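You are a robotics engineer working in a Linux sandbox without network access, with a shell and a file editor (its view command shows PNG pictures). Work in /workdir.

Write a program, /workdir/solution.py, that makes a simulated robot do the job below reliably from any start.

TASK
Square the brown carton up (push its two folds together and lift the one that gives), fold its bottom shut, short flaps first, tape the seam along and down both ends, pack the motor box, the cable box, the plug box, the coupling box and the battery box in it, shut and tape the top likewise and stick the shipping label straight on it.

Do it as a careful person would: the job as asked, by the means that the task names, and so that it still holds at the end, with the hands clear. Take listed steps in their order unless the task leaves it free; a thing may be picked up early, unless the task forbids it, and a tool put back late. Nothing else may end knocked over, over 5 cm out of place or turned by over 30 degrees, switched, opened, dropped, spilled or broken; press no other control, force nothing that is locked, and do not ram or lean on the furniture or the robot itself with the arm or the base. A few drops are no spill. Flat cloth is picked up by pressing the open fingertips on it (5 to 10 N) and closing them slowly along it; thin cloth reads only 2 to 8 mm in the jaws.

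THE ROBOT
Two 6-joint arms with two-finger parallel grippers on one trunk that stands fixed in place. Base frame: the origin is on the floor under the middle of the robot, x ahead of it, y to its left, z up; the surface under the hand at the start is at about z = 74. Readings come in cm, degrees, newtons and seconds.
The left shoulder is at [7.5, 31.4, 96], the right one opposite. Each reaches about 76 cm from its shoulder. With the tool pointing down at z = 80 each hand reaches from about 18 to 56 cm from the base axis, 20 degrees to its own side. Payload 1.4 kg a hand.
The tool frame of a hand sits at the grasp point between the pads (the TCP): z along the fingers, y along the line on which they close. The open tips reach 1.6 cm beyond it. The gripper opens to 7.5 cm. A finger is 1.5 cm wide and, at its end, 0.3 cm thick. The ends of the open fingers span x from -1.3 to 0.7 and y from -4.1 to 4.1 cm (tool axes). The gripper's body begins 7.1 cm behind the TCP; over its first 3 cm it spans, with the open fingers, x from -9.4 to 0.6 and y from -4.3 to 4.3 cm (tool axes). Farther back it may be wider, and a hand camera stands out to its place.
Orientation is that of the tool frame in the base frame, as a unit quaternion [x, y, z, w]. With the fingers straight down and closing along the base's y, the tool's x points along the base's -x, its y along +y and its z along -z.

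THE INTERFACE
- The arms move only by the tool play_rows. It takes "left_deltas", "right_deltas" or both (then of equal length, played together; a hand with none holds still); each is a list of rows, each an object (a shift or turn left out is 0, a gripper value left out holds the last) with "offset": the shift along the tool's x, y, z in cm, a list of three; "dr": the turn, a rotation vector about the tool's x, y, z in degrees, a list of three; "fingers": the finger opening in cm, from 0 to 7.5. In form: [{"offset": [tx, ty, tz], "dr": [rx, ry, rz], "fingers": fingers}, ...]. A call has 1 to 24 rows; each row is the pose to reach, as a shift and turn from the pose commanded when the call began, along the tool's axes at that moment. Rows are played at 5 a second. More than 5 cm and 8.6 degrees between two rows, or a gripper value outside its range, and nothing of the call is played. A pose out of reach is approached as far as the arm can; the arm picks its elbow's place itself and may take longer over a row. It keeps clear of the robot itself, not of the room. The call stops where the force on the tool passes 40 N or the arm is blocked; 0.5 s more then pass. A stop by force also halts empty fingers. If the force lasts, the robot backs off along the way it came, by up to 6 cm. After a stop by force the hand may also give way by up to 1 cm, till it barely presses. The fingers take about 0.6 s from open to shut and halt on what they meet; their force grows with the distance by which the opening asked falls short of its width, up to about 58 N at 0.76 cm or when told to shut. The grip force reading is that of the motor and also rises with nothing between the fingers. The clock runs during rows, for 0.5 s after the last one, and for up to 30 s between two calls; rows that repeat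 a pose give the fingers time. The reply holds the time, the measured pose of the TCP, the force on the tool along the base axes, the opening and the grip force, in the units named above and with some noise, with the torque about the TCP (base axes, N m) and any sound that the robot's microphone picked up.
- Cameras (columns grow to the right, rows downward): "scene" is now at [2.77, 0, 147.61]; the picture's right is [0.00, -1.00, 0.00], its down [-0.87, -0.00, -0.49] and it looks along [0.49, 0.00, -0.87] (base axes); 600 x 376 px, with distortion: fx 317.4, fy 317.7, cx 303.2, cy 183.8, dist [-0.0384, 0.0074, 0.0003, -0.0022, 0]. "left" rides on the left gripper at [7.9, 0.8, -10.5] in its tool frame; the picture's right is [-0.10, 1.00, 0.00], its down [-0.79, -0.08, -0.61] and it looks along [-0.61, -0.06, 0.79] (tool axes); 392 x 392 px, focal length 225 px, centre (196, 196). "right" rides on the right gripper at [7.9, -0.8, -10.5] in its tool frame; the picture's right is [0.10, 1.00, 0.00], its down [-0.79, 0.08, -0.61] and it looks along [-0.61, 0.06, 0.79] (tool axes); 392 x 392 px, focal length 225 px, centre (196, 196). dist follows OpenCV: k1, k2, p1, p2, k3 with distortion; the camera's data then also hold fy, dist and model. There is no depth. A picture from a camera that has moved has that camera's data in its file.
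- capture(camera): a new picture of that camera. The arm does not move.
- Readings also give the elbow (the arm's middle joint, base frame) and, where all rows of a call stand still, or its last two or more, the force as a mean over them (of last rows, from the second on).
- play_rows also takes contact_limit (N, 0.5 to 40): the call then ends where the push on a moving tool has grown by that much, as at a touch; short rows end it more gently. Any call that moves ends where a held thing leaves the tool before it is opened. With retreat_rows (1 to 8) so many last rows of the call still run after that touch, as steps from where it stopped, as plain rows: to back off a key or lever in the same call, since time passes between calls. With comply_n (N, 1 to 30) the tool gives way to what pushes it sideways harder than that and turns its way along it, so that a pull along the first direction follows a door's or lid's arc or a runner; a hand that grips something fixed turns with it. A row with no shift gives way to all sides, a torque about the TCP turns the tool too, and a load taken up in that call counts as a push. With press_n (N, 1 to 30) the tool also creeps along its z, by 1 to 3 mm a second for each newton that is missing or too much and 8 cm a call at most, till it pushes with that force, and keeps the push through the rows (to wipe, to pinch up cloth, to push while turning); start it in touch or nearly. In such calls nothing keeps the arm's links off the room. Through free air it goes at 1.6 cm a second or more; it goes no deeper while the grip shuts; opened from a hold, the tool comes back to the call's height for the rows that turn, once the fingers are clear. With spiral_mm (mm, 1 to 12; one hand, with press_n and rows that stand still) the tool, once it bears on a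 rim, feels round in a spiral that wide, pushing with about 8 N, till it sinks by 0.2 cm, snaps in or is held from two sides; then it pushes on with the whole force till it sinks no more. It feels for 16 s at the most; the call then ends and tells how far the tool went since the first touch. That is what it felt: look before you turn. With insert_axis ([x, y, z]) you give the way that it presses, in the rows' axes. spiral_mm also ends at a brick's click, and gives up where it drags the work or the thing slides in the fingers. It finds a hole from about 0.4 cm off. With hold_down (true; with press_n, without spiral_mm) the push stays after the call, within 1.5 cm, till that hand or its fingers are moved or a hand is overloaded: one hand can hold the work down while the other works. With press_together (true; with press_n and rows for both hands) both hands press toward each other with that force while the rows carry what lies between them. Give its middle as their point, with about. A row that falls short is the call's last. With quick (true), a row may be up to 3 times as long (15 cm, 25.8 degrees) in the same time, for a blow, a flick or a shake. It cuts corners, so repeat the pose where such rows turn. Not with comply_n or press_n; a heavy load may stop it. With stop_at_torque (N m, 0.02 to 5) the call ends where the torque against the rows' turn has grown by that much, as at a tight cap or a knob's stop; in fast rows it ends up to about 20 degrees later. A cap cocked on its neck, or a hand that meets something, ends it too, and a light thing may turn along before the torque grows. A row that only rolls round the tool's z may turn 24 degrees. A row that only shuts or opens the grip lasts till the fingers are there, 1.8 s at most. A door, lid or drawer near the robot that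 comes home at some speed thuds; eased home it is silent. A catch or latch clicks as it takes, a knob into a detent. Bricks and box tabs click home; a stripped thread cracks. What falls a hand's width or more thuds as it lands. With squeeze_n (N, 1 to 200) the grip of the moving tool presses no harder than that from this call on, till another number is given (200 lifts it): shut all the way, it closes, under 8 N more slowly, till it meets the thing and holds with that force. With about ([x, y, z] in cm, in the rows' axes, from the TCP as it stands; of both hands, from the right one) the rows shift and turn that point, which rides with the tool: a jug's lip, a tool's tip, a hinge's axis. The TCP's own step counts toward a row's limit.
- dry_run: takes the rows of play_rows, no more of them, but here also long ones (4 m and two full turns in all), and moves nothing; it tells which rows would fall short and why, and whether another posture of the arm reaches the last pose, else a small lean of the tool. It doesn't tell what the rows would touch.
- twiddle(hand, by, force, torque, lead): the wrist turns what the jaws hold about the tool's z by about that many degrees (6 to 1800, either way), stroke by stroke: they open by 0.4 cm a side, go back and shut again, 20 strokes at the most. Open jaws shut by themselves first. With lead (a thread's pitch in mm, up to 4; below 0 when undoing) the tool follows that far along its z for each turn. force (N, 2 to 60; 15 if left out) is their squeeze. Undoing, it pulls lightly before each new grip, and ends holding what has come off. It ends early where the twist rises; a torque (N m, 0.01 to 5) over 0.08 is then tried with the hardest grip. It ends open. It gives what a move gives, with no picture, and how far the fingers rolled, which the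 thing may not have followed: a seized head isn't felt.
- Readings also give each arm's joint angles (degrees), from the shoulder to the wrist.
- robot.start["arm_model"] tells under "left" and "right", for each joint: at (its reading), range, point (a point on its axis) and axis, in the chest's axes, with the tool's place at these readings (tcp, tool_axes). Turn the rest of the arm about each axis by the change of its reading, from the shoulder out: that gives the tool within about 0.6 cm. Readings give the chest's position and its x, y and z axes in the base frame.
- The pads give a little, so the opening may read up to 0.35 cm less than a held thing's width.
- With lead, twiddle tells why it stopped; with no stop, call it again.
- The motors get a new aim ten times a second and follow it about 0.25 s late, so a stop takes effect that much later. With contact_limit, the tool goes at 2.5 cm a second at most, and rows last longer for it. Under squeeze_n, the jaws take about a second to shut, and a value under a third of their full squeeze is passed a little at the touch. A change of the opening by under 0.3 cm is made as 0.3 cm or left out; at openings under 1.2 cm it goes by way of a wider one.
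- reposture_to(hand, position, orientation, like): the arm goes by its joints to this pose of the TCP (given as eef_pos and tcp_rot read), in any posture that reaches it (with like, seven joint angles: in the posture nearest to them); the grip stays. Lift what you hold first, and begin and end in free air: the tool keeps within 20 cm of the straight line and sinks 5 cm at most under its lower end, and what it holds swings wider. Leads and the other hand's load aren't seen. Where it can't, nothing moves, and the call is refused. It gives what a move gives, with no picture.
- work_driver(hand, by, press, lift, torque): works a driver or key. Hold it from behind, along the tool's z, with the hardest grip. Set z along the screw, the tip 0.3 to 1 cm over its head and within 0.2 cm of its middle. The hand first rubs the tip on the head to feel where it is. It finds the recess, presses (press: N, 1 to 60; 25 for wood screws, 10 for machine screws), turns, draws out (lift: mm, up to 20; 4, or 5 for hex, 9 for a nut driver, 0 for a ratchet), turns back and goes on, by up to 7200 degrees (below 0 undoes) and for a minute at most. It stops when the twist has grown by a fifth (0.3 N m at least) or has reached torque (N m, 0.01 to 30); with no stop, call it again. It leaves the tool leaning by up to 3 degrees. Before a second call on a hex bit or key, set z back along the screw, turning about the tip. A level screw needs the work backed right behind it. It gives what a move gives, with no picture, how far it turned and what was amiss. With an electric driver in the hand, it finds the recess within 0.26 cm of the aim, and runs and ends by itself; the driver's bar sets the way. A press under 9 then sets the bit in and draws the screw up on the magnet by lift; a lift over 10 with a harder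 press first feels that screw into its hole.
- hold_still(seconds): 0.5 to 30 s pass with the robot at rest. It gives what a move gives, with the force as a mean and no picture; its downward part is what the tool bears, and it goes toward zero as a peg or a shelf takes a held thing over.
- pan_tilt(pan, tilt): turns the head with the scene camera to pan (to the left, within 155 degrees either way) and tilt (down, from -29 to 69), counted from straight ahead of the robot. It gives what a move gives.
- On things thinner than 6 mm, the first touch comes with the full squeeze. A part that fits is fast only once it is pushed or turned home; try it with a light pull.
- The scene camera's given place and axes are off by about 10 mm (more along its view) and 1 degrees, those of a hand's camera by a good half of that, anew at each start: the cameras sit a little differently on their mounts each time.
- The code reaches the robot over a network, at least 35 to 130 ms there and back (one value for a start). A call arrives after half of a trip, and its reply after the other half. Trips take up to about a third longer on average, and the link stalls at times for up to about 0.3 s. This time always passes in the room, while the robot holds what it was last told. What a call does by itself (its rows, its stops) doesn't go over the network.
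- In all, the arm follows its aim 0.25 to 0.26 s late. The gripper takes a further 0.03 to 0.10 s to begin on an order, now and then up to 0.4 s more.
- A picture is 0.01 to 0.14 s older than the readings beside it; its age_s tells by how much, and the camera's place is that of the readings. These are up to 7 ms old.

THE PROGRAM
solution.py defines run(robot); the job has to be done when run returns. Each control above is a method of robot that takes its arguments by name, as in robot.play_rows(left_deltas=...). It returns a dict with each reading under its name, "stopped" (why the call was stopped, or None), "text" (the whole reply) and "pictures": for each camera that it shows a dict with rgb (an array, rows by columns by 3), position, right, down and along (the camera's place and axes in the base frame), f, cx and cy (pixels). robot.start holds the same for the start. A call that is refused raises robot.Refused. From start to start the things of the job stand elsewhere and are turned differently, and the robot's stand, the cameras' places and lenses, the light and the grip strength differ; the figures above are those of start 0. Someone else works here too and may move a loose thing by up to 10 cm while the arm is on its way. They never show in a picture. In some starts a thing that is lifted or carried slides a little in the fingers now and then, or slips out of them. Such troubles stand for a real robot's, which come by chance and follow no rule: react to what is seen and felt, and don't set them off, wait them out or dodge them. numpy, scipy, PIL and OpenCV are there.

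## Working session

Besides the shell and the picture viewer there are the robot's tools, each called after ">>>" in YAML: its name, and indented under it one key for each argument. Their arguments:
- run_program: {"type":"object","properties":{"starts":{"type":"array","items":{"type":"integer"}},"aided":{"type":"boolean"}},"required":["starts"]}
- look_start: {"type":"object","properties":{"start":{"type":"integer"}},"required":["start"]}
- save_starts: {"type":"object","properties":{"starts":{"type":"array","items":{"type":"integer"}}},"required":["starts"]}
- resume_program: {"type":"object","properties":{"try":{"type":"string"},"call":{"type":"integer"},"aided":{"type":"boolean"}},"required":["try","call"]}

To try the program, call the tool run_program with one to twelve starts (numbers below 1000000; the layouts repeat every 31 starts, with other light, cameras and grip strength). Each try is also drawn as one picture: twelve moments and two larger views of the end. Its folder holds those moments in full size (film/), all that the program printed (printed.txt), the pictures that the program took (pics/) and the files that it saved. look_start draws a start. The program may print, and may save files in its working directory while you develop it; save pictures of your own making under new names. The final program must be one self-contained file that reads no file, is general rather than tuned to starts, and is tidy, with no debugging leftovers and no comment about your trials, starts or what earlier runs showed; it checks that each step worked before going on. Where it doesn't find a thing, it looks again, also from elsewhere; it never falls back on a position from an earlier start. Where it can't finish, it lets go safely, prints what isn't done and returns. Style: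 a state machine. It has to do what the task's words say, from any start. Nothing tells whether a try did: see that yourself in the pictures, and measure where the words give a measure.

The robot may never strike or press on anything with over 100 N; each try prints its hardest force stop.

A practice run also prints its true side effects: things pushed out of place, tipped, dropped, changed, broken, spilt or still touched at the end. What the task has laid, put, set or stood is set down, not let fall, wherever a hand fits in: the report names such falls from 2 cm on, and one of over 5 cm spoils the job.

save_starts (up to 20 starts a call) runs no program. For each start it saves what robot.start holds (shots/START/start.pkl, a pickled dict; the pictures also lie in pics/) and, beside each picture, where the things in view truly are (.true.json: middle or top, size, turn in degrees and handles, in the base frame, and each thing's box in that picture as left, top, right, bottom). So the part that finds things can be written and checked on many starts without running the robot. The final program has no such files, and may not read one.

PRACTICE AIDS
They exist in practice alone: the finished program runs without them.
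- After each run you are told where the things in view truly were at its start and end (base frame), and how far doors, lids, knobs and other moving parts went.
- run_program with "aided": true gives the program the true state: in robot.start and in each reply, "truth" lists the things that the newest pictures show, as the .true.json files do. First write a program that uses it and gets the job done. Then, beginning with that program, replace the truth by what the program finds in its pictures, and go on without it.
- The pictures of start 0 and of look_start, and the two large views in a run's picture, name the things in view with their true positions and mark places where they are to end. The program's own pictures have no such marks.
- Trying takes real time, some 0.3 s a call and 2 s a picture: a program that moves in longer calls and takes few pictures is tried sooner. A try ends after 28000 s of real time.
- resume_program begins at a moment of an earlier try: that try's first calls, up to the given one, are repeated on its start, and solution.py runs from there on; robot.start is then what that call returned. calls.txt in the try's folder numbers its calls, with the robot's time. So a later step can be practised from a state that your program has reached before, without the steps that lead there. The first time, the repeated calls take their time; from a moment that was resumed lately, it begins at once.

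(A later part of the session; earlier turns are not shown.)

```bash
cd /workdir && ls && wc -l new/*.py
```

```text
an1.py
exp
lastpics.py
layouts.pkl
layouts.py
mk.sh
mock.py
montage.py
new
nt.py
pics
runs
s10.py
s11.py
s12.py
s13.py
s14.py
s15.py
s16.py
s17.py
s18.py
s19.py
s2.py
s20.py
s21.py
s22.py
s23.py
s24.py
s3.py
s4.py
s5.py
s6.py
s7.py
s8.py
s9.py
search1.py
shots
solution.py
src
start0
tools.py
view
  181 new/eyes.py
  193 new/kin.py
   59 new/model.py
  213 new/rig.py
  110 new/room.py
  165 new/see.py
  921 total
```

```bash
cd /workdir && cat new/kin.py new/room.py
```

```text
"""Makes up a carton, packs five boxes in it, tapes it shut and labels it.

Lengths are in cm, angles in degrees and forces in N; poses are 4 x 4 matrices in the base frame.
Job is the state machine. It moves the arms through Rig and finds things through Eyes."""
import itertools
import math

import cv2
import numpy as np
from scipy.spatial.transform import Rotation as Rot

X, Y, Z = np.eye(3)
NONE = np.zeros(3)
HANDS = ("left", "right")
OTHER = {"left": "right", "right": "left"}
SIDE = {"left": 1, "right": -1}
TABLE = 74.0
TIP = np.array([-0.3, 0, 1.6])


class Trouble(Exception):
    """A step did not come out as it should."""


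def sin(deg):
    return math.sin(math.radians(deg))


def cos(deg):
    return math.cos(math.radians(deg))


def vec(*a):
    return np.array(a, float)


def unit(v):
    v = np.asarray(v, float)
    return v / (np.linalg.norm(v) + 1e-12)


def turn(axis, deg):
    """Rotation matrix about an axis."""
    return cv2.Rodrigues(unit(axis) * math.radians(deg))[0]


def rotvec(R):
    """Rotation vector of a matrix, in degrees."""
    return Rot.from_matrix(R).as_rotvec(degrees=True)


def pose(p, R=np.eye(3)):
    T = np.eye(4)
    T[:3, :3], T[:3, 3] = R, p
    return T


def flat(x, y, yaw, z=TABLE):
    return pose((x, y, z), turn(Z, yaw))


def nudge(x):
    """A shift and a rotation vector as a pose."""
    return pose(x[:3], cv2.Rodrigues(np.radians(x[3:6]))[0])


def up(T, height):
    return pose(height * Z) @ T


def back(T, way):
    """The tool's pose drawn back along its fingers."""
    return T @ pose(-way * Z)


def bearing(v):
    return math.degrees(math.atan2(v[1], v[0]))


def wrap(deg, period=360):
    return (deg + period / 2) % period - period / 2


def inv(T):
    return pose(-T[:3, :3].T @ T[:3, 3], T[:3, :3].T)


def apply(T, p):
    return np.asarray(p, float) @ T[:3, :3].T + T[:3, 3]


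def tool(along, cam):
    """Tool axes with the fingers along `along` and the camera's side toward `cam`."""
    z = unit(along)
    x = unit(np.asarray(cam, float) - z * np.dot(cam, z))
    return np.column_stack([x, np.cross(z, x), z])


def aim(heading, lean, roll=0):
    """Tool axes with the fingers leaning from straight down toward a heading; unrolled, the camera trails."""
    return turn(Z, heading) @ tool(vec(sin(lean), 0, -cos(lean)), vec(-cos(lean), 0, -sin(lean))) @ turn(Z, roll)


def tip(p, R):
    """The tool's pose with its fingertips at p."""
    return pose(np.asarray(p, float) - R @ TIP, R)


def blend(A, B, t):
    w = rotvec(A[:3, :3].T @ B[:3, :3])
    return pose(A[:3, 3] * (1 - t) + B[:3, 3] * t, A[:3, :3] @ turn(w, np.linalg.norm(w) * t))


def gap(A, B):
    """Distance (cm) and angle (degrees) between two poses."""
    return np.linalg.norm(A[:3, 3] - B[:3, 3]), np.linalg.norm(rotvec(A[:3, :3].T @ B[:3, :3]))


class Arm:
    """Closed-form kinematics of one arm, measured from the robot's own arm model.

    Angles: base yaw, shoulder, elbow, wrist pitch, wrist yaw, wrist roll."""
    USED = [0, 1, 3, 4, 5, 6]

    def __init__(self, model, chest):
        at, point, axis = (np.array(model[k], float)[self.USED] for k in ("at", "point", "axis"))
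        self.lo, self.hi = np.array(model["range"], float)[self.USED].T
        self.sign = np.sign(axis[0, 2])
        self.base = vec(*point[0, :2], point[1, 2]) + chest
        self.offset = np.linalg.norm((point[1] - point[0])[:2])
        self.upper = np.linalg.norm(point[2] - point[1])
        self.fore = np.linalg.norm(point[3] - point[2])
        self.bend = math.degrees(math.acos((point[2] - point[1]) @ (point[3] - point[2]) / self.upper / self.fore)) - at[2]
        link = np.cross(axis[3], axis[4]) * self.sign
        self.neck = abs((point[4] - point[3]) @ link)
        wrist = point[4] - axis[4] * ((point[4] - point[3]) @ axis[4])
        self.wrist = np.array(model["tool_axes"], float) @ (wrist - model["tcp"])

    def joints(self, q):
        """Places of the shoulder, the elbow, the wrist's pitch joint and its centre."""
        yaw = math.radians(self.sign * q[0])
        out = vec(math.cos(yaw), math.sin(yaw), 0)
        points = [self.base + out * self.offset]
        for length, deg in ((self.upper, q[1]), (self.fore, q[1] + q[2] + self.bend), (self.neck, q[1] + q[2] + q[3])):
            points.append(points[-1] + length * (math.sin(math.radians(deg)) * out + math.cos(math.radians(deg)) * Z))
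        return np.array(points)

    def fk(self, q):
        R = (turn(Z, self.sign * q[0]) @ turn(Y, q[1] + q[2] + q[3])
             @ turn(X, self.sign * (q[4] - 90)) @ turn(Z, self.sign * q[5]))
        return pose(self.joints(q)[3] - R @ self.wrist, R)

    def frames(self, Q):
        """For many sets of angles at once: the places of the joints and of the wrist's motor, the TCP and the tool's axes."""
        yaw = np.radians(self.sign * Q[:, 0])
        out = np.column_stack([np.cos(yaw), np.sin(yaw), 0 * yaw])
        pitch = np.radians(np.cumsum(Q[:, 1:4], 1) + (0, self.bend, 0))[..., None]
        links = (np.sin(pitch) * out[:, None] + np.cos(pitch) * Z) * vec(self.upper, self.fore, self.neck)[:, None]
        points = self.base + np.cumsum(np.concatenate([out[:, None] * self.offset, links], 1), 1)
        motor = points[:, 3] + 6.8 * (np.sin(pitch[:, 2]) * Z - np.cos(pitch[:, 2]) * out)
        R = (Rot.from_euler("ZYX", np.column_stack([yaw, pitch[:, 2, 0], np.radians(self.sign * (Q[:, 4] - 90))]))
             * Rot.from_rotvec(np.radians(self.sign * Q[:, 5:]) * Z)).as_matrix()
        return np.concatenate([points, motor[:, None]], 1), points[:, 3] - R @ self.wrist, R

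    def torques(self, q, point, force):
        """Joint torques (N m) with which the arm puts this force on a point that rides with the tool."""
        shoulder, elbow, pitch, centre = self.joints(q)
        R = turn(Z, self.sign * q[0])
        axes = [self.sign * Z] + [R[:, 1]] * 3 + [self.sign * R @ turn(Y, q[1] + q[2] + q[3])[:, 0], self.sign * self.fk(q)[:3, 2]]
        arms = point - np.array([self.base, shoulder, elbow, pitch, centre, centre])
        return (np.cross(arms, force) * axes).sum(1) / 100

    def ik(self, T):
        """Joint angles for the pose T and their least distance to a limit (degrees; below 0 out of reach)."""
        R = T[:3, :3]
        w = T[:3, 3] + R @ self.wrist - self.base
        yaw = math.atan2(w[1], w[0])
        c, s = math.cos(yaw), math.sin(yaw)
        M = np.array([[c, s, 0], [-s, c, 0], [0, 0, 1]]) @ R
        pitch = math.atan2(M[0, 2], M[2, 2])
        if pitch < -0.5:
            pitch += 2 * math.pi
        swing = -math.asin(max(-1.0, min(1.0, M[1, 2])))
        roll = math.atan2(M[1, 0], M[1, 1])
        r = math.hypot(w[0], w[1]) - self.offset - self.neck * math.sin(pitch)
        h = w[2] - self.neck * math.cos(pitch)
        fold = (r * r + h * h - self.upper ** 2 - self.fore ** 2) / (2 * self.upper * self.fore)
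        elbow = math.acos(max(-1.0, min(1.0, fold)))
        shoulder = math.atan2(r, h) - math.atan2(self.fore * math.sin(elbow), self.upper + self.fore * math.cos(elbow))
        q = np.degrees([self.sign * yaw, shoulder, elbow, pitch - shoulder - elbow, self.sign * swing, self.sign * roll])
        q += (0, 0, -self.bend, self.bend, 90, 0)
        stretch = math.degrees(elbow) - 5 if fold <= 1 else -5 - 200 * (fold - 1)
        return q, min((q - self.lo).min(), (self.hi - q).min(), stretch)


def block(T, size):
    """A box in space, as the pose of its middle and half its size."""
    return T, np.asarray(size, float) / 2


def distances(points, blocks):
    """The distance from each point to each block, below 0 inside."""
    T = np.array([T for T, _ in blocks])
    d = np.abs(np.einsum("...bi,bij->...bj", points[..., None, :] - T[:, :3, 3], T[:, :3, :3])) - [half for _, half in blocks]
    return np.linalg.norm(np.maximum(d, 0), axis=-1) + np.minimum(d.max(-1), 0)


def hand_balls(opening):
    """Balls (x, y, z, radius; tool axes) that cover the fingers, the gripper's body and the camera."""
    w = opening / 2
    fingers = [(-0.3, w + 0.1, 1.1, 0.55), (-0.6, w + 0.3, -0.2, 0.9), (-1.5, w + 0.4, -2.2, 1.4), (-3.0, w + 0.2, -4.9, 2.2),
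               (-1.7, 2.0, -9.1, 2.7), (-7.1, 2.0, -9.1, 2.7)]
    return np.array([(x, s * y, z, r) for x, y, z, r in fingers for s in (1, -1)]
                    + [(-4.4, 0, -12.5, 3.3), (-4.4, 0, -16.6, 3.8), (3.2, 0, -12.3, 1.8), (8.1, 0, -11.2, 2.7)])


class Room:
    """What the arms must keep clear of, as blocks, and ways around it."""
    LINKS = [(0, 0.45, 4.5), (0, 0.7, 4.5), (0, 0.95, 5.5), (1, 0.2, 6.0), (1, 0.45, 5.0), (1, 0.7, 4.5), (1, 1.0, 4.5), (2, 0.5, 3.5),
             (3, 0.5, 3.3), (3, 1.0, 3.7)]
    WEIGHT = vec(1, 1, 0.8, 0.45, 0.4, 0.25)
    MARGIN = 4.0

    def __init__(self, arms):
        self.arm = arms
        self.things = {"table": [block(pose((60, 0, TABLE - 10)), (200, 240, 20))],
                       "trunk": [block(pose((4, 0, 82)), (26, 86, 14)), block(pose((-5, 0, 120)), (10, 10, 70))]}
        self.held = {h: np.zeros((0, 4)) for h in HANDS}
        self.random = np.random.default_rng(0)

    def balls(self, hand, Q, opening):
        points, tcp, R = self.arm[hand].frames(np.atleast_2d(Q))
        own = np.vstack([hand_balls(opening), self.held[hand]])
        links = np.stack([points[:, i] * (1 - t) + points[:, i + 1] * t for i, t, _ in self.LINKS], 1)
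        return (np.concatenate([tcp[:, None] + np.einsum("nij,sj->nsi", R, own[:, :3]), links], 1),
                np.concatenate([own[:, 3], [r for _, _, r in self.LINKS]]))

    def blocks(self, skip=()):
        return [b for name, parts in self.things.items() if name not in skip for b in parts]

    def gauge(self, hand, opening, other=None, skip=()):
        """A function that gives, for many sets of angles, the gap from each ball to each thing.

        other holds the balls of the other arm."""
        blocks = self.blocks(skip)

        def gaps(Q):
            centres, radii = self.balls(hand, Q, opening)
            d = distances(centres, blocks)
            if other is not None:
                apart = np.linalg.norm(centres[:, :, None] - other[0][:, None], axis=-1) - other[1]
                d = np.concatenate([d, apart.min(-1, keepdims=True)], -1)
            return d - radii[:, None]
        return gaps

    def line(self, a, b, step=2.0):
        return np.linspace(a, b, 2 + int(np.abs((b - a) * self.WEIGHT).sum() / step))

    def way(self, hand, begin, end, gaps):
        """Corners of a clear way between two sets of angles; only near its ends may it be as close as they are."""
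        arm = self.arm[hand]
        ends = np.array([begin, end])
        near = gaps(ends)
        for margin in (self.MARGIN, 2.5, 1.2):
            def clear(a, b):
                Q = self.line(a, b)
                far = np.abs((Q[:, None] - ends) * self.WEIGHT).sum(-1)[..., None, None]
                return (gaps(Q) >= np.minimum((near - 0.4 + 0.05 * far).min(1), margin)).all()
            path = [begin, end] if clear(begin, end) else self.search(arm, begin, end, clear)
            if path:
                return self.shorten(path, clear)
        raise Trouble("no clear way for the %s arm" % hand)

    def search(self, arm, begin, end, clear):
        """Grow a tree of clear steps from either end till they meet."""
        trees = [[[begin]], [[end]]]
        low, high = np.maximum(arm.lo + 6, (-90, -50, 20, -90, 20, -120)), np.minimum(arm.hi - 6, (90, 70, 160, 90, 160, 120))

        def nearest(tree, q):
            return tree[int(np.argmin(np.abs((np.array([p[-1] for p in tree]) - q) * self.WEIGHT).sum(1)))]
        for i in range(1500):
            own, other = trees[i % 2], trees[1 - i % 2]
            if i % 4 < 2:
                aim = self.random.uniform(low, high)
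            else:
                aim = np.clip(own[self.random.integers(len(own))][-1] + self.random.normal(0, 8, 6) / self.WEIGHT, arm.lo + 3, arm.hi - 3)
            branch = nearest(own, aim)
            q = branch[-1] + (aim - branch[-1]) * min(1, 35 / np.abs((aim - branch[-1]) * self.WEIGHT).sum())
            if clear(branch[-1], q):
                own.append(branch + [q])
                rest = nearest(other, q)
                if clear(q, rest[-1]):
                    path = own[-1] + rest[::-1]
                    return path[::-1] if i % 2 else path
        return None

    def shorten(self, path, clear):
        for _ in range(60 if len(path) > 2 else 0):
            s, t = np.sort(self.random.uniform(-0.3, len(path) - 0.7, 2).clip(0, len(path) - 1 - 1e-9))
            a, b = (path[int(u)] + (path[int(u) + 1] - path[int(u)]) * (u % 1) for u in (s, t))
            if int(s) != int(t) and clear(a, b):
                path = path[:int(s) + 1] + [a, b] + path[int(t) + 1:]
        return path
```

```bash
cd /workdir && cat new/see.py new/model.py
```

```text
CORNERS = np.array([(x, y, z) for x in (-1, 1) for y in (-1, 1) for z in (-1, 1)], float)
COLOURS = {  # log red/green and log blue/green, less those of the table
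    "table": [(0, 0)], "grey": [(0.34, 0)], "brown": [(0.52, -0.3)], "tape": [(0.7, -0.62)],
    "orange": [(0.9, -0.75), (0.9, -1.1)], "yellow": [(0.42, -0.8), (0.5, -1.3)],
    "green": [(-0.2, -0.32), (0.02, -0.24)], "blue": [(-0.2, 0.5), (0.05, 0.33)], "red": [(1.15, -0.08)]}


def corners(blocks):
    """The eight corners of each block."""
    T = np.array([T for T, _ in blocks])
    return np.einsum("bij,bkj->bki", T[:, :3, :3], CORNERS * np.array([half for _, half in blocks])[:, None]) + T[:, None, :3, 3]


def sample(image, px):
    px = np.asarray(px, np.float32)
    return cv2.remap(image, px.reshape(len(px), -1, 2), None, cv2.INTER_LINEAR).reshape(px.shape[:-1] + image.shape[2:])


def between(px, ends, t):
    """Points part of the way between pairs of projected corners."""
    px = px.reshape(-1, 2)
    return px[ends[:, 0]] * (1 - t[:, None]) + px[ends[:, 1]] * t[:, None]


class Picture:
    """A picture without its lens's distortion, its pixels sorted by colour, and the camera's pose T."""

    def __init__(self, pic):
        u, _, vt = np.linalg.svd(np.column_stack([pic["right"], pic["down"], pic["along"]]))
        self.T = pose(pic["position"], u @ vt)
        self.f = vec(pic["f"], pic.get("fy", pic["f"]))
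        self.c = vec(pic["cx"], pic["cy"]) - 0.5
        K = np.array([[self.f[0], 0, self.c[0]], [0, self.f[1], self.c[1]], [0, 0, 1]])
        self.rgb = cv2.undistort(np.ascontiguousarray(pic["rgb"]), K, np.array(pic.get("dist", np.zeros(5)), float))
        smooth = cv2.GaussianBlur(self.rgb.astype(np.float32), (0, 0), 0.6) + 4
        tint = np.log(smooth[..., ::2] / smooth[..., 1:2])
        teal = (tint[..., 0] < -0.18) & (np.abs(tint[..., 1]) < 0.2) & (smooth[..., 1] > 40)
        self.tint = tint - (np.median(tint[teal], 0) if teal.sum() > 500 else np.float32((-0.34, -0.04)))
        self.light = smooth[..., 1] / (np.median(smooth[..., 1][teal]) if teal.sum() > 500 else 130)
        self.look = np.dstack([self.tint, 0.15 * np.minimum(self.light, 1.8)])
        names = [name for name, tints in COLOURS.items() for _ in tints]
        nearest = np.argmin([((self.tint - np.float32(t)) ** 2).sum(-1) for tints in COLOURS.values() for t in tints], 0)
        self.colour = {name: np.isin(nearest, [i for i, n in enumerate(names) if n == name]) & (self.light > 0.15) for name in COLOURS}
        self.colour["white"] = self.colour["grey"] & (self.light > 0.85)
        self.colour["dark"] = self.colour["grey"] & (self.light < 0.7) | (self.light <= 0.15)
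        self.masks = {}

    def mask(self, colours):
        if colours not in self.masks:
            self.masks[colours] = np.any([self.colour[name] for name in colours.split()], 0).astype(np.float32)
        return self.masks[colours]

    def patches(self, colours, least=12):
        """The pixels of each patch of these colours, the largest first."""
        mask = cv2.morphologyEx(self.mask(colours).astype(np.uint8), cv2.MORPH_OPEN, np.ones((2, 2), np.uint8), anchor=(0, 0))
        _, labels, stats, _ = cv2.connectedComponentsWithStats(cv2.morphologyEx(mask, cv2.MORPH_CLOSE, np.ones((3, 3), np.uint8)))
        return [np.argwhere(labels == i)[:, ::-1] for i in 1 + np.argsort(-stats[1:, 4])[:16] if stats[i, 4] >= least]

    def project(self, p, T=None):
        """Pixels of points; NaN for those that are not before the camera."""
        q = apply(inv(self.T if T is None else T), p)
        return q[..., :2] / np.where(q[..., 2:] > 1, q[..., 2:], np.nan) * self.f + self.c

    def on_level(self, px, z):
        xy = (np.asarray(px, float) - self.c) / self.f
        d = np.concatenate([xy, np.ones(xy.shape[:-1] + (1,))], -1) @ self.T[:3, :3].T
        return self.T[:3, 3] + d * ((z - self.T[2, 3]) / d[..., 2:])

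    def outline(self, px, spacing=2.5):
        """Points on the outline of projected blocks: the two corners that each lies between, how far along, and its normal."""
        ends, lines = [], []
        for b in np.flatnonzero(np.isfinite(px).all((1, 2))):
            hull = 8 * b + cv2.convexHull(px[b].astype(np.float32), returnPoints=False).ravel()
            ends.append(np.column_stack([hull, np.roll(hull, -1)]))
        if not ends:
            return np.zeros((0, 2), int), np.zeros(0), np.zeros((0, 2))
        starts = np.cumsum([0] + [len(e) for e in ends[:-1]])
        ends, px = np.vstack(ends), px.reshape(-1, 2)
        a, d = px[ends[:, 0]], px[ends[:, 1]] - px[ends[:, 0]]
        length = np.linalg.norm(d, axis=1)
        normal = d[:, ::-1] * (1, -1) / (length[:, None] + 1e-9)
        count = np.minimum(length / spacing + 0.4, 200).astype(int)
        i = np.repeat(np.arange(len(ends)), count)
        t = (np.arange(len(i)) - (np.cumsum(count) - count)[i] + 0.5) / count[i]
        at = a[i] + d[i] * t[:, None]
        outside = np.maximum.reduceat((at + 0.3 * normal[i]) @ normal.T - (a * normal).sum(1), starts, 1).min(1) > 0
        keep = outside & (at > 3).all(1) & (at < vec(*self.rgb.shape[1::-1]) - 4).all(1)
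        return ends[i[keep]], t[keep], normal[i[keep]]

    def edges(self, px, colours, ground, reach):
        """Look across the outline, up to reach pixels either way, for where the colours give way to those of the ground.

        Gives the outline's points for which such an edge is seen, and how far along its normal each edge lies."""
        ends, t, normal = self.outline(px)
        if not len(t):
            return ends, t, normal, t
        at = between(px, ends, t)
        steps = np.arange(-reach - 3, reach + 3.1, 0.5)
        line = at[:, None] + normal[:, None] * steps[:, None]
        own, other = (sample(self.mask(c), line) for c in (colours, ground))
        total = np.cumsum(own - other, 1)
        best = 6 + np.argmax((total - 0.002 * np.abs(steps))[:, 6:-6], 1)
        rows, near = np.arange(len(t))[:, None], best[:, None] + np.arange(-5, 7)
        seen = (own[rows, near[:, :5]].mean(1) > 0.6) & (other[rows, near[:, -3:]].mean(1) > 0.5)
        tint = sample(self.look, line[rows, near])
        inner, outer = tint[:, :2].mean(1, keepdims=True), tint[:, -2:].mean(1, keepdims=True)
        share = ((tint - outer) * (inner - outer)).sum(-1) / (((inner - outer) ** 2).sum(-1) + 1e-6)
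        shift = steps[near[:, 0]] - 0.25 + 0.5 * share.clip(0, 1).sum(1)
        return ends[seen], t[seen], normal[seen], ((at * normal).sum(1) + shift)[seen]


def misfit(px, edges):
    """By how many pixels the projected blocks' outline misses each edge."""
    ends, t, normal, level = edges
    return np.nan_to_num((between(px, ends, t) * normal).sum(1) - level)


def fit(draw, sights, guess, spread, reaches):
    """The values for which outlines lie best on the edges seen, and the misfits in each sight.

    draw(values) gives projected blocks for each sight, which is a picture, the thing's colours and the ground's.
    The values keep to the guess within about their spread where the pictures don't tell."""
    guess, spread = vec(*guess), vec(*spread)
    x = guess
    for reach in reaches:
        edges = [pic.edges(px, colours, ground, reach) for px, (pic, colours, ground) in zip(draw(x), sights)]

        def errors(x):
            return np.concatenate([misfit(px, e) for px, e in zip(draw(x), edges)])
        r = errors(x)
        J = np.column_stack([(errors(x + d) - r) * 1e3 for d in np.diag(spread) * 1e-3])
        step = np.zeros(len(x))
        for scale in (0.5, 0.3, 0.2):
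            w = 1 / (1 + ((r + J @ step) / max(scale * reach, 0.5)) ** 2) / max(1, reach / 3) ** 2
            step = -np.linalg.solve(J.T * w @ J + np.eye(len(x)), J.T * w @ r + (x - guess) / spread)
        x = x + step * spread
    return x, [misfit(px, e) for px, e in zip(draw(x), edges)]


def agreement(sight, px):
    """The share of the blocks' outline, as far as nothing hides it, along which the picture shows an edge."""
    pic, colours, ground = sight
    ends, t, normal = pic.outline(px)
    if len(t) < 8:
        return 0.0
    beside = between(px, ends, t) + 2 * normal
    open_to_view = (sample(pic.mask(colours + " " + ground), beside) > 0.5).sum()
    return (np.abs(misfit(px, pic.edges(px, colours, ground, 2))) < 1.2).sum() / max(open_to_view, 0.5 * len(t))


def match(sight, shape, guesses, spread, reaches, least=0.5):
    """The values for which shape(values) fits the picture best, from any of the guesses; None if it fits nowhere."""
    def draw(values):
        return [sight[0].project(corners(shape(values)))]
    best = None
    for guess in guesses:
        values = fit(draw, [sight], guess, spread, reaches)[0]
        score = agreement(sight, draw(values)[0])
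        if score > least:
            best, least = values, score
        if score > 0.93:
            break
    return best


# The carton's frame lies at its middle, with x along the long walls. Flaps are listed in the order of FLAPS.
FLAPS = {"right": (-Y, 8.7, 5.05), "far": (X, 12.17, 4.65), "left": (Y, 8.7, 5.05), "near": (-X, 12.17, 4.65)}
OPEN, SHUT = (0, 0, 0, 0), (90, 90, 90, 90)
MIDDLE = {"bottom up": TABLE + 13.55, "upright": TABLE + 5.25}
LID, FLOOR = 5.27, -4.45

# Size (along the fingers, across them, height) and colour, in the order of packing.
BOXES = {"motor": ((12.5, 5.2, 4.3), "white"), "cable": ((11.0, 5.5, 3.6), "orange"), "plug": ((7.0, 4.8, 3.2), "green"),
         "coupling": ((4.2, 5.2, 4.0), "blue"), "battery": ((3.4, 6.0, 2.6), "yellow")}

# The gun's frame: x from the handle to the nose, z along the roll's axle, which stands upright on the table.
GUN_HEIGHT = TABLE + 2.9
HUB, HANDLE, ROLLER = vec(3.62, 1.15, 0), vec(-8.72, -1.44, 0), vec(13.9, -4.65, 0)
GUN_BALLS = np.array([(*HUB, 6.0), (9.5, -2.5, 0, 3.2), (13.5, -4.2, 0, 3.2)] + [(x, -1.44, 0, 1.8) for x in (-4, -7.5, -11, -14)])

# The label's frame: x along it, away from the end that sticks out of the feeder.
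LABEL, LABEL_HEIGHT = (11.4, 7.6, 0.02), TABLE + 7.5


def carton_blocks(C, corner, upper, lower):
    """The carton's walls and flaps. corner is the angle between two walls; a flap's angle is 90 when it is shut."""
    d, n = vec(-cos(corner), sin(corner), 0), vec(sin(corner), cos(corner), 0)
    walls = ((-8.5 * d - 0.2 * Y, -Y, 24.0), (12 * X + 0.17 * n, n, 17.0), (8.5 * d + 0.2 * Y, Y, 24.0), (-12 * X - 0.17 * n, -n, 17.0))
    blocks = []
    for (middle, out, width), (_, _, hinge), angles in zip(walls, FLAPS.values(), zip(upper, lower)):
        along = vec(-out[1], out[0], 0)
        blocks.append(block(C @ pose(middle, np.array([out, along, Z]).T), (0.38, width, 2 * hinge)))
        for end, angle in zip((Z, -Z), angles):
            run, face = end * cos(angle) - out * sin(angle), out * cos(angle) + end * sin(angle)
            blocks.append(block(C @ pose(middle + end * hinge + 4.25 * run, np.array([face, along, run]).T), (0.38, width - 0.6, 8.5)))
    return blocks


def lying(x, y, yaw, corner):
    """The frame of a carton that lies on a long wall, whose middle is at x, y; its top points along yaw."""
    return flat(x, y, yaw) @ pose((0, -8.5 * cos(corner), 0.39 + 8.5 * sin(corner)), np.column_stack([Y, Z, X]))


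def lying_blocks(values):
    return carton_blocks(lying(*values), values[3], OPEN, OPEN)


def box_pose(values, size):
    return flat(*values[:3], TABLE + size[2] / 2)


def gun_blocks(G):
    return [block(G @ pose(HUB), (10.8, 10.8, 5.8)), block(G @ pose(HANDLE), (12.6, 2.2, 3)), block(G @ pose((12, -3, 0)), (6.5, 5.5, 5.8))]


def red_parts(G):
    """The gun's handle and the face of its hub, a disc made of strips."""
    return [block(G @ pose(HANDLE), (12.4, 2.05, 2.6))] + [block(G @ pose(HUB + 2.45 * Z, turn(Z, a)), (7.07, 0.95, 0.1)) for a in range(0, 180, 15)]


def feeder_blocks(L):
    return [block(L @ pose((2.7, 0, -3.8)), (11, 11.5, 7.5))]
```

```bash
cd /workdir && cat new/rig.py
```

```text
class Rig:
    """The robot's arms, driven by true poses in the base frame.

    The joints are soft, so each command leads its goal by what friction, the load and the wanted push will take."""
    STIFFNESS = np.radians([80, 80, 80, 10, 10, 10])
    FRICTION = vec(0.25, 1.25, 1.05, 1.05, 1.05, 1.0)
    SAG = vec(0, 0.15, 0.25, 0, 0, 0)
    PARKED = vec(-50, 0, 110, 60, 90, 0)

    def __init__(self, robot):
        self.robot = robot
        chest = np.array(robot.start["chest position"], float)
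        self.arm = {h: Arm(robot.start["arm_model"][h], chest) for h in HANDS}
        self.room = Room(self.arm)
        self.bias, self.slack, self.trim = ({h: np.zeros(6) for h in HANDS} for _ in range(3))
        self.push = {h: NONE for h in HANDS}
        self.point = {h: TIP for h in HANDS}
        self.load = {h: (0.0, NONE) for h in HANDS}
        self.angles, self.now, self.opening, self.heard = {}, {}, {}, []
        self.read(robot.start)
        self.goal, self.sent = dict(self.angles), dict(self.angles)
        self.unsure = set(HANDS)

    def read(self, reply):
        for h in HANDS:
            if h + "_joint angles" in reply:
                self.angles[h] = np.array(reply[h + "_joint angles"], float)[Arm.USED] + self.bias[h]
                self.now[h] = self.arm[h].fk(self.angles[h])
                self.opening[h] = reply[h + "_opening"]
        if "heard" in reply:
            self.heard.append(str(reply["heard"]))
        return reply

    def correct(self, hand, bias):
        """From now on take the joints to lie this far from their readings."""
        arm, change = self.arm[hand], bias - self.bias[hand]
        arm.lo, arm.hi = arm.lo + change, arm.hi + change
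        for angles in (self.bias, self.angles, self.goal, self.sent):
            angles[hand] = angles[hand] + change
        self.now[hand] = arm.fk(self.angles[hand])

    def aimed(self, hand):
        return self.arm[hand].fk(self.goal[hand])

    def lag(self, hand):
        """How far the hand's working point is from its goal."""
        return apply(self.now[hand], self.point[hand]) - apply(self.aimed(hand), self.point[hand])

    def carry(self, hand, balls=(), weight=0.0, centre=NONE, point=TIP):
        """Take note of what the hand holds, in the tool's axes; by default, nothing."""
        self.room.held[hand] = np.reshape(balls, (-1, 4))
        self.load[hand], self.point[hand] = (weight, centre), point

    def lead(self, hand, q, push):
        """The joint command that holds the arm at q while it pushes with this force."""
        arm = self.arm[hand]
        T = arm.fk(q)
        weight, centre = self.load[hand]
        torque = arm.torques(q, apply(T, self.point[hand]), push) + arm.torques(q, apply(T, centre), weight * Z)
        q = np.clip(q + torque / self.STIFFNESS + self.FRICTION * self.slack[hand] - self.SAG + self.trim[hand], arm.lo + 0.5, arm.hi - 0.5)
        straight = max(0, 4 - arm.bend + self.bias[hand][2] - q[2])
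        return q + straight * vec(0, -0.5, 1, -0.5, 0, 0)

    def play(self, commands, fingers=None, **options):
        """Send joint commands as rows, with rows put between where a step is too long."""
        def told(h, q):
            return self.arm[h].fk(q - self.bias[h])
        rows = {h: [self.sent[h]] for h in commands}
        for ends in zip(*commands.values()):
            steps = [gap(told(h, rows[h][-1]), told(h, q)) for h, q in zip(commands, ends)]
            n = max(1, math.ceil(max(max(d / 4.6, a / 8.0) for d, a in steps)))
            for h, q in zip(commands, ends):
                rows[h] += list(np.linspace(rows[h][-1], q, n + 1)[1:])
        for i in range(1, len(next(iter(rows.values()))), 24):
            deltas = {}
            for h, path in rows.items():
                steps = [inv(told(h, self.sent[h])) @ told(h, q) for q in path[i:i + 24]]
                grip = {"fingers": float(fingers[h])} if fingers and h in fingers else {}
                deltas[h + "_deltas"] = [dict(grip, offset=D[:3, 3].tolist(), dr=rotvec(D[:3, :3]).tolist()) for D in steps]
            try:
                reply = self.read(self.robot.play_rows(**deltas, **options))
                why = reply["stopped"] or next(("%s: %s" % item for item in reply.items() if "out of reach" in item[0]), None)
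            except self.robot.Refused as refusal:
                why = str(refusal)
            for h, path in rows.items():
                self.sent[h] = path[i:i + 24][-1]
                if why:
                    self.sent[h] = self.goal[h] = self.angles[h]
                    self.slack[h], self.trim[h], self.push[h] = np.zeros(6), np.zeros(6), NONE
                    self.unsure.add(h)
            if why:
                raise Trouble("a move was cut short (%s)" % why)

    def run(self, angles, pushes=None, fingers=None, **options):
        """Lead the arms through these joint angles, one row each."""
        commands = {h: [] for h in angles}
        for h, path in angles.items():
            for i, q in enumerate(path):
                self.slack[h] = np.clip(self.slack[h] + (q - self.goal[h]) / 0.25, -1, 1)
                self.goal[h], self.push[h] = q, pushes[h][i] if pushes else NONE
                commands[h].append(self.lead(h, q, self.push[h]))
        self.play(commands, fingers, **options)

    def solve(self, hand, T):
        q, margin = self.arm[hand].ik(T)
        if margin < -1:
            raise Trouble("the %s hand cannot reach %s" % (hand, T[:3, 3].round()))
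        return q

    def follow(self, paths, step=1.5, deg=5.0, push=None, fingers=None, **options):
        """Go straight through way poses, the hands in time with each other. push gives a force for all poses or for each."""
        angles, pushes = {h: [] for h in paths}, {h: [] for h in paths}
        last = {h: (self.aimed(h), self.push[h]) for h in paths}
        for i in range(len(next(iter(paths.values())))):
            ends = {h: (paths[h][i], np.broadcast_to(push[h], (len(paths[h]), 3))[i] if push else NONE) for h in paths}
            sizes = [(*gap(last[h][0], ends[h][0]), np.linalg.norm(ends[h][1] - last[h][1])) for h in paths]
            n = max(1, math.ceil(max(max(d / step, a / deg, f / 3) for d, a, f in sizes) - 1e-6))
            for h, t in itertools.product(paths, np.arange(1, n + 1) / n):
                angles[h].append(self.solve(h, blend(last[h][0], ends[h][0], t)))
                pushes[h].append(last[h][1] * (1 - t) + ends[h][1] * t)
            last = ends
        self.run(angles, pushes, fingers, **options)

    def press(self, forces):
        """Change the push of the hands where they are."""
        self.follow({h: [self.aimed(h)] for h in forces}, push=forces)

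    def gauge(self, hand, opening, skip=(), alone=True):
        other = OTHER[hand]
        return self.room.gauge(hand, opening, None if alone else self.room.balls(other, self.goal[other], self.opening[other]), skip)

    def rate(self, hand, poses, opening=0.0, skip=()):
        """How well the arm can take these poses: far from its joints' limits and clear of things. Below 0 it cannot."""
        Q = []
        margin = 20
        for T in poses:
            q, spare = self.arm[hand].ik(T)
            Q.append(q)
            margin = min(margin, spare)
            if margin < 0:
                return margin - 100
        gaps = self.gauge(hand, opening, skip)(np.array(Q))
        clear = min(gaps[:, 2:].min(), gaps[..., 1:].min())
        return margin + 6 * min(clear, 2) if clear > 0 else 6 * clear

    def travel(self, goals, fingers=None):
        """Bring the hands to these poses or joint angles by clear ways, together where they keep apart."""
        goals = {h: g if g.ndim == 1 else self.solve(h, g) for h, g in goals.items()}
        rows = {}
        for h, q in goals.items():
            gaps = self.gauge(h, max(self.opening[h], (fingers or {}).get(h, 0)), alone=len(goals) == 2)
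            rows[h] = self.pace(h, self.room.way(h, self.goal[h], q, gaps))
            self.trim[h] = np.zeros(6)
        if len(rows) == 2:
            n = max(len(r) for r in rows.values())
            rows = {h: np.vstack([r] + [r[-1]] * (n - len(r))) for h, r in rows.items()}
            apart = self.apart(rows["left"], rows["right"])
            if apart.min() < min(4, apart[0] - 0.5, apart[-1] - 0.5):
                for h in HANDS if self.apart(rows["left"][0], goals["right"]).min() < 4 else HANDS[::-1]:
                    self.travel({h: goals[h]}, fingers)
                return
        self.run(rows, fingers=fingers)

    def apart(self, left, right, opening=7.5):
        """The gap between the arms, for each pair of their sets of angles."""
        return self.room.gauge("left", opening, self.room.balls("right", right, opening))(left)[..., -1].min(1)

    def pace(self, hand, corners):
        """Rows along a way that start and stop gently."""
        Q = np.vstack([corners[0]] + [self.room.line(a, b, 1.0)[1:] for a, b in zip(corners, corners[1:])])
        _, tcp, R = self.arm[hand].frames(Q)
        turned = np.degrees(Rot.from_matrix(R[:-1].transpose(0, 2, 1) @ R[1:]).magnitude())
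        along = np.append(0, np.cumsum(np.maximum(np.linalg.norm(np.diff(tcp, axis=0), axis=1) / 3.8, turned / 6.5) + 1e-6))
        n = math.ceil(along[-1]) + 2
        speed = np.minimum(np.minimum(np.arange(n) + 1, n - np.arange(n)) / 3, 1)
        return np.column_stack([np.interp(np.cumsum(speed) / speed.sum() * along[-1], along, q) for q in Q.T])

    def settle(self, *hands):
        """In free air, take out what is left between the goal and the pose reached."""
        for _ in range(3):
            commands = {}
            for h in (h for h in hands if np.linalg.norm(self.lag(h)) > 0.2):
                error = self.goal[h] - self.angles[h]
                behind, past = error * self.slack[h] >= 0, (error * self.slack[h] < 0) & (np.abs(error) > 0.3)
                self.trim[h] = self.trim[h] + np.where(behind | past, error, 0) * 0.8
                self.slack[h] = np.where(past, -np.sign(self.slack[h]), self.slack[h])
                commands[h] = [self.lead(h, self.goal[h], self.push[h])] * 2
            if commands:
                self.play(commands)

    def reach(self, goals, fingers=None):
        self.travel(goals, fingers)
        self.settle(*goals)

    def grip(self, hand, opening, rows=3, **options):
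        self.play({hand: [self.sent[hand]] * rows}, {hand: opening}, **options)

    def wait(self, seconds):
        self.read(self.robot.hold_still(seconds=seconds))

    def park(self, *hands):
        """Put the arms aside, out of the head's view. There a command that has got out of step is set anew."""
        goals = {h: self.PARKED for h in hands or HANDS if np.abs(self.goal[h] - self.PARKED).max() > 1}
        if goals:
            self.travel(goals)
        for h in self.unsure.intersection(hands or HANDS):
            q = self.sent[h] - self.bias[h]
            T = self.arm[h].fk(q)
            self.read(self.robot.reposture_to(hand=h, position=T[:3, 3].tolist(), orientation=Rot.from_matrix(T[:3, :3]).as_quat().tolist(),
                                              like=np.insert(q, 2, 0).tolist()))
            self.unsure.remove(h)
```

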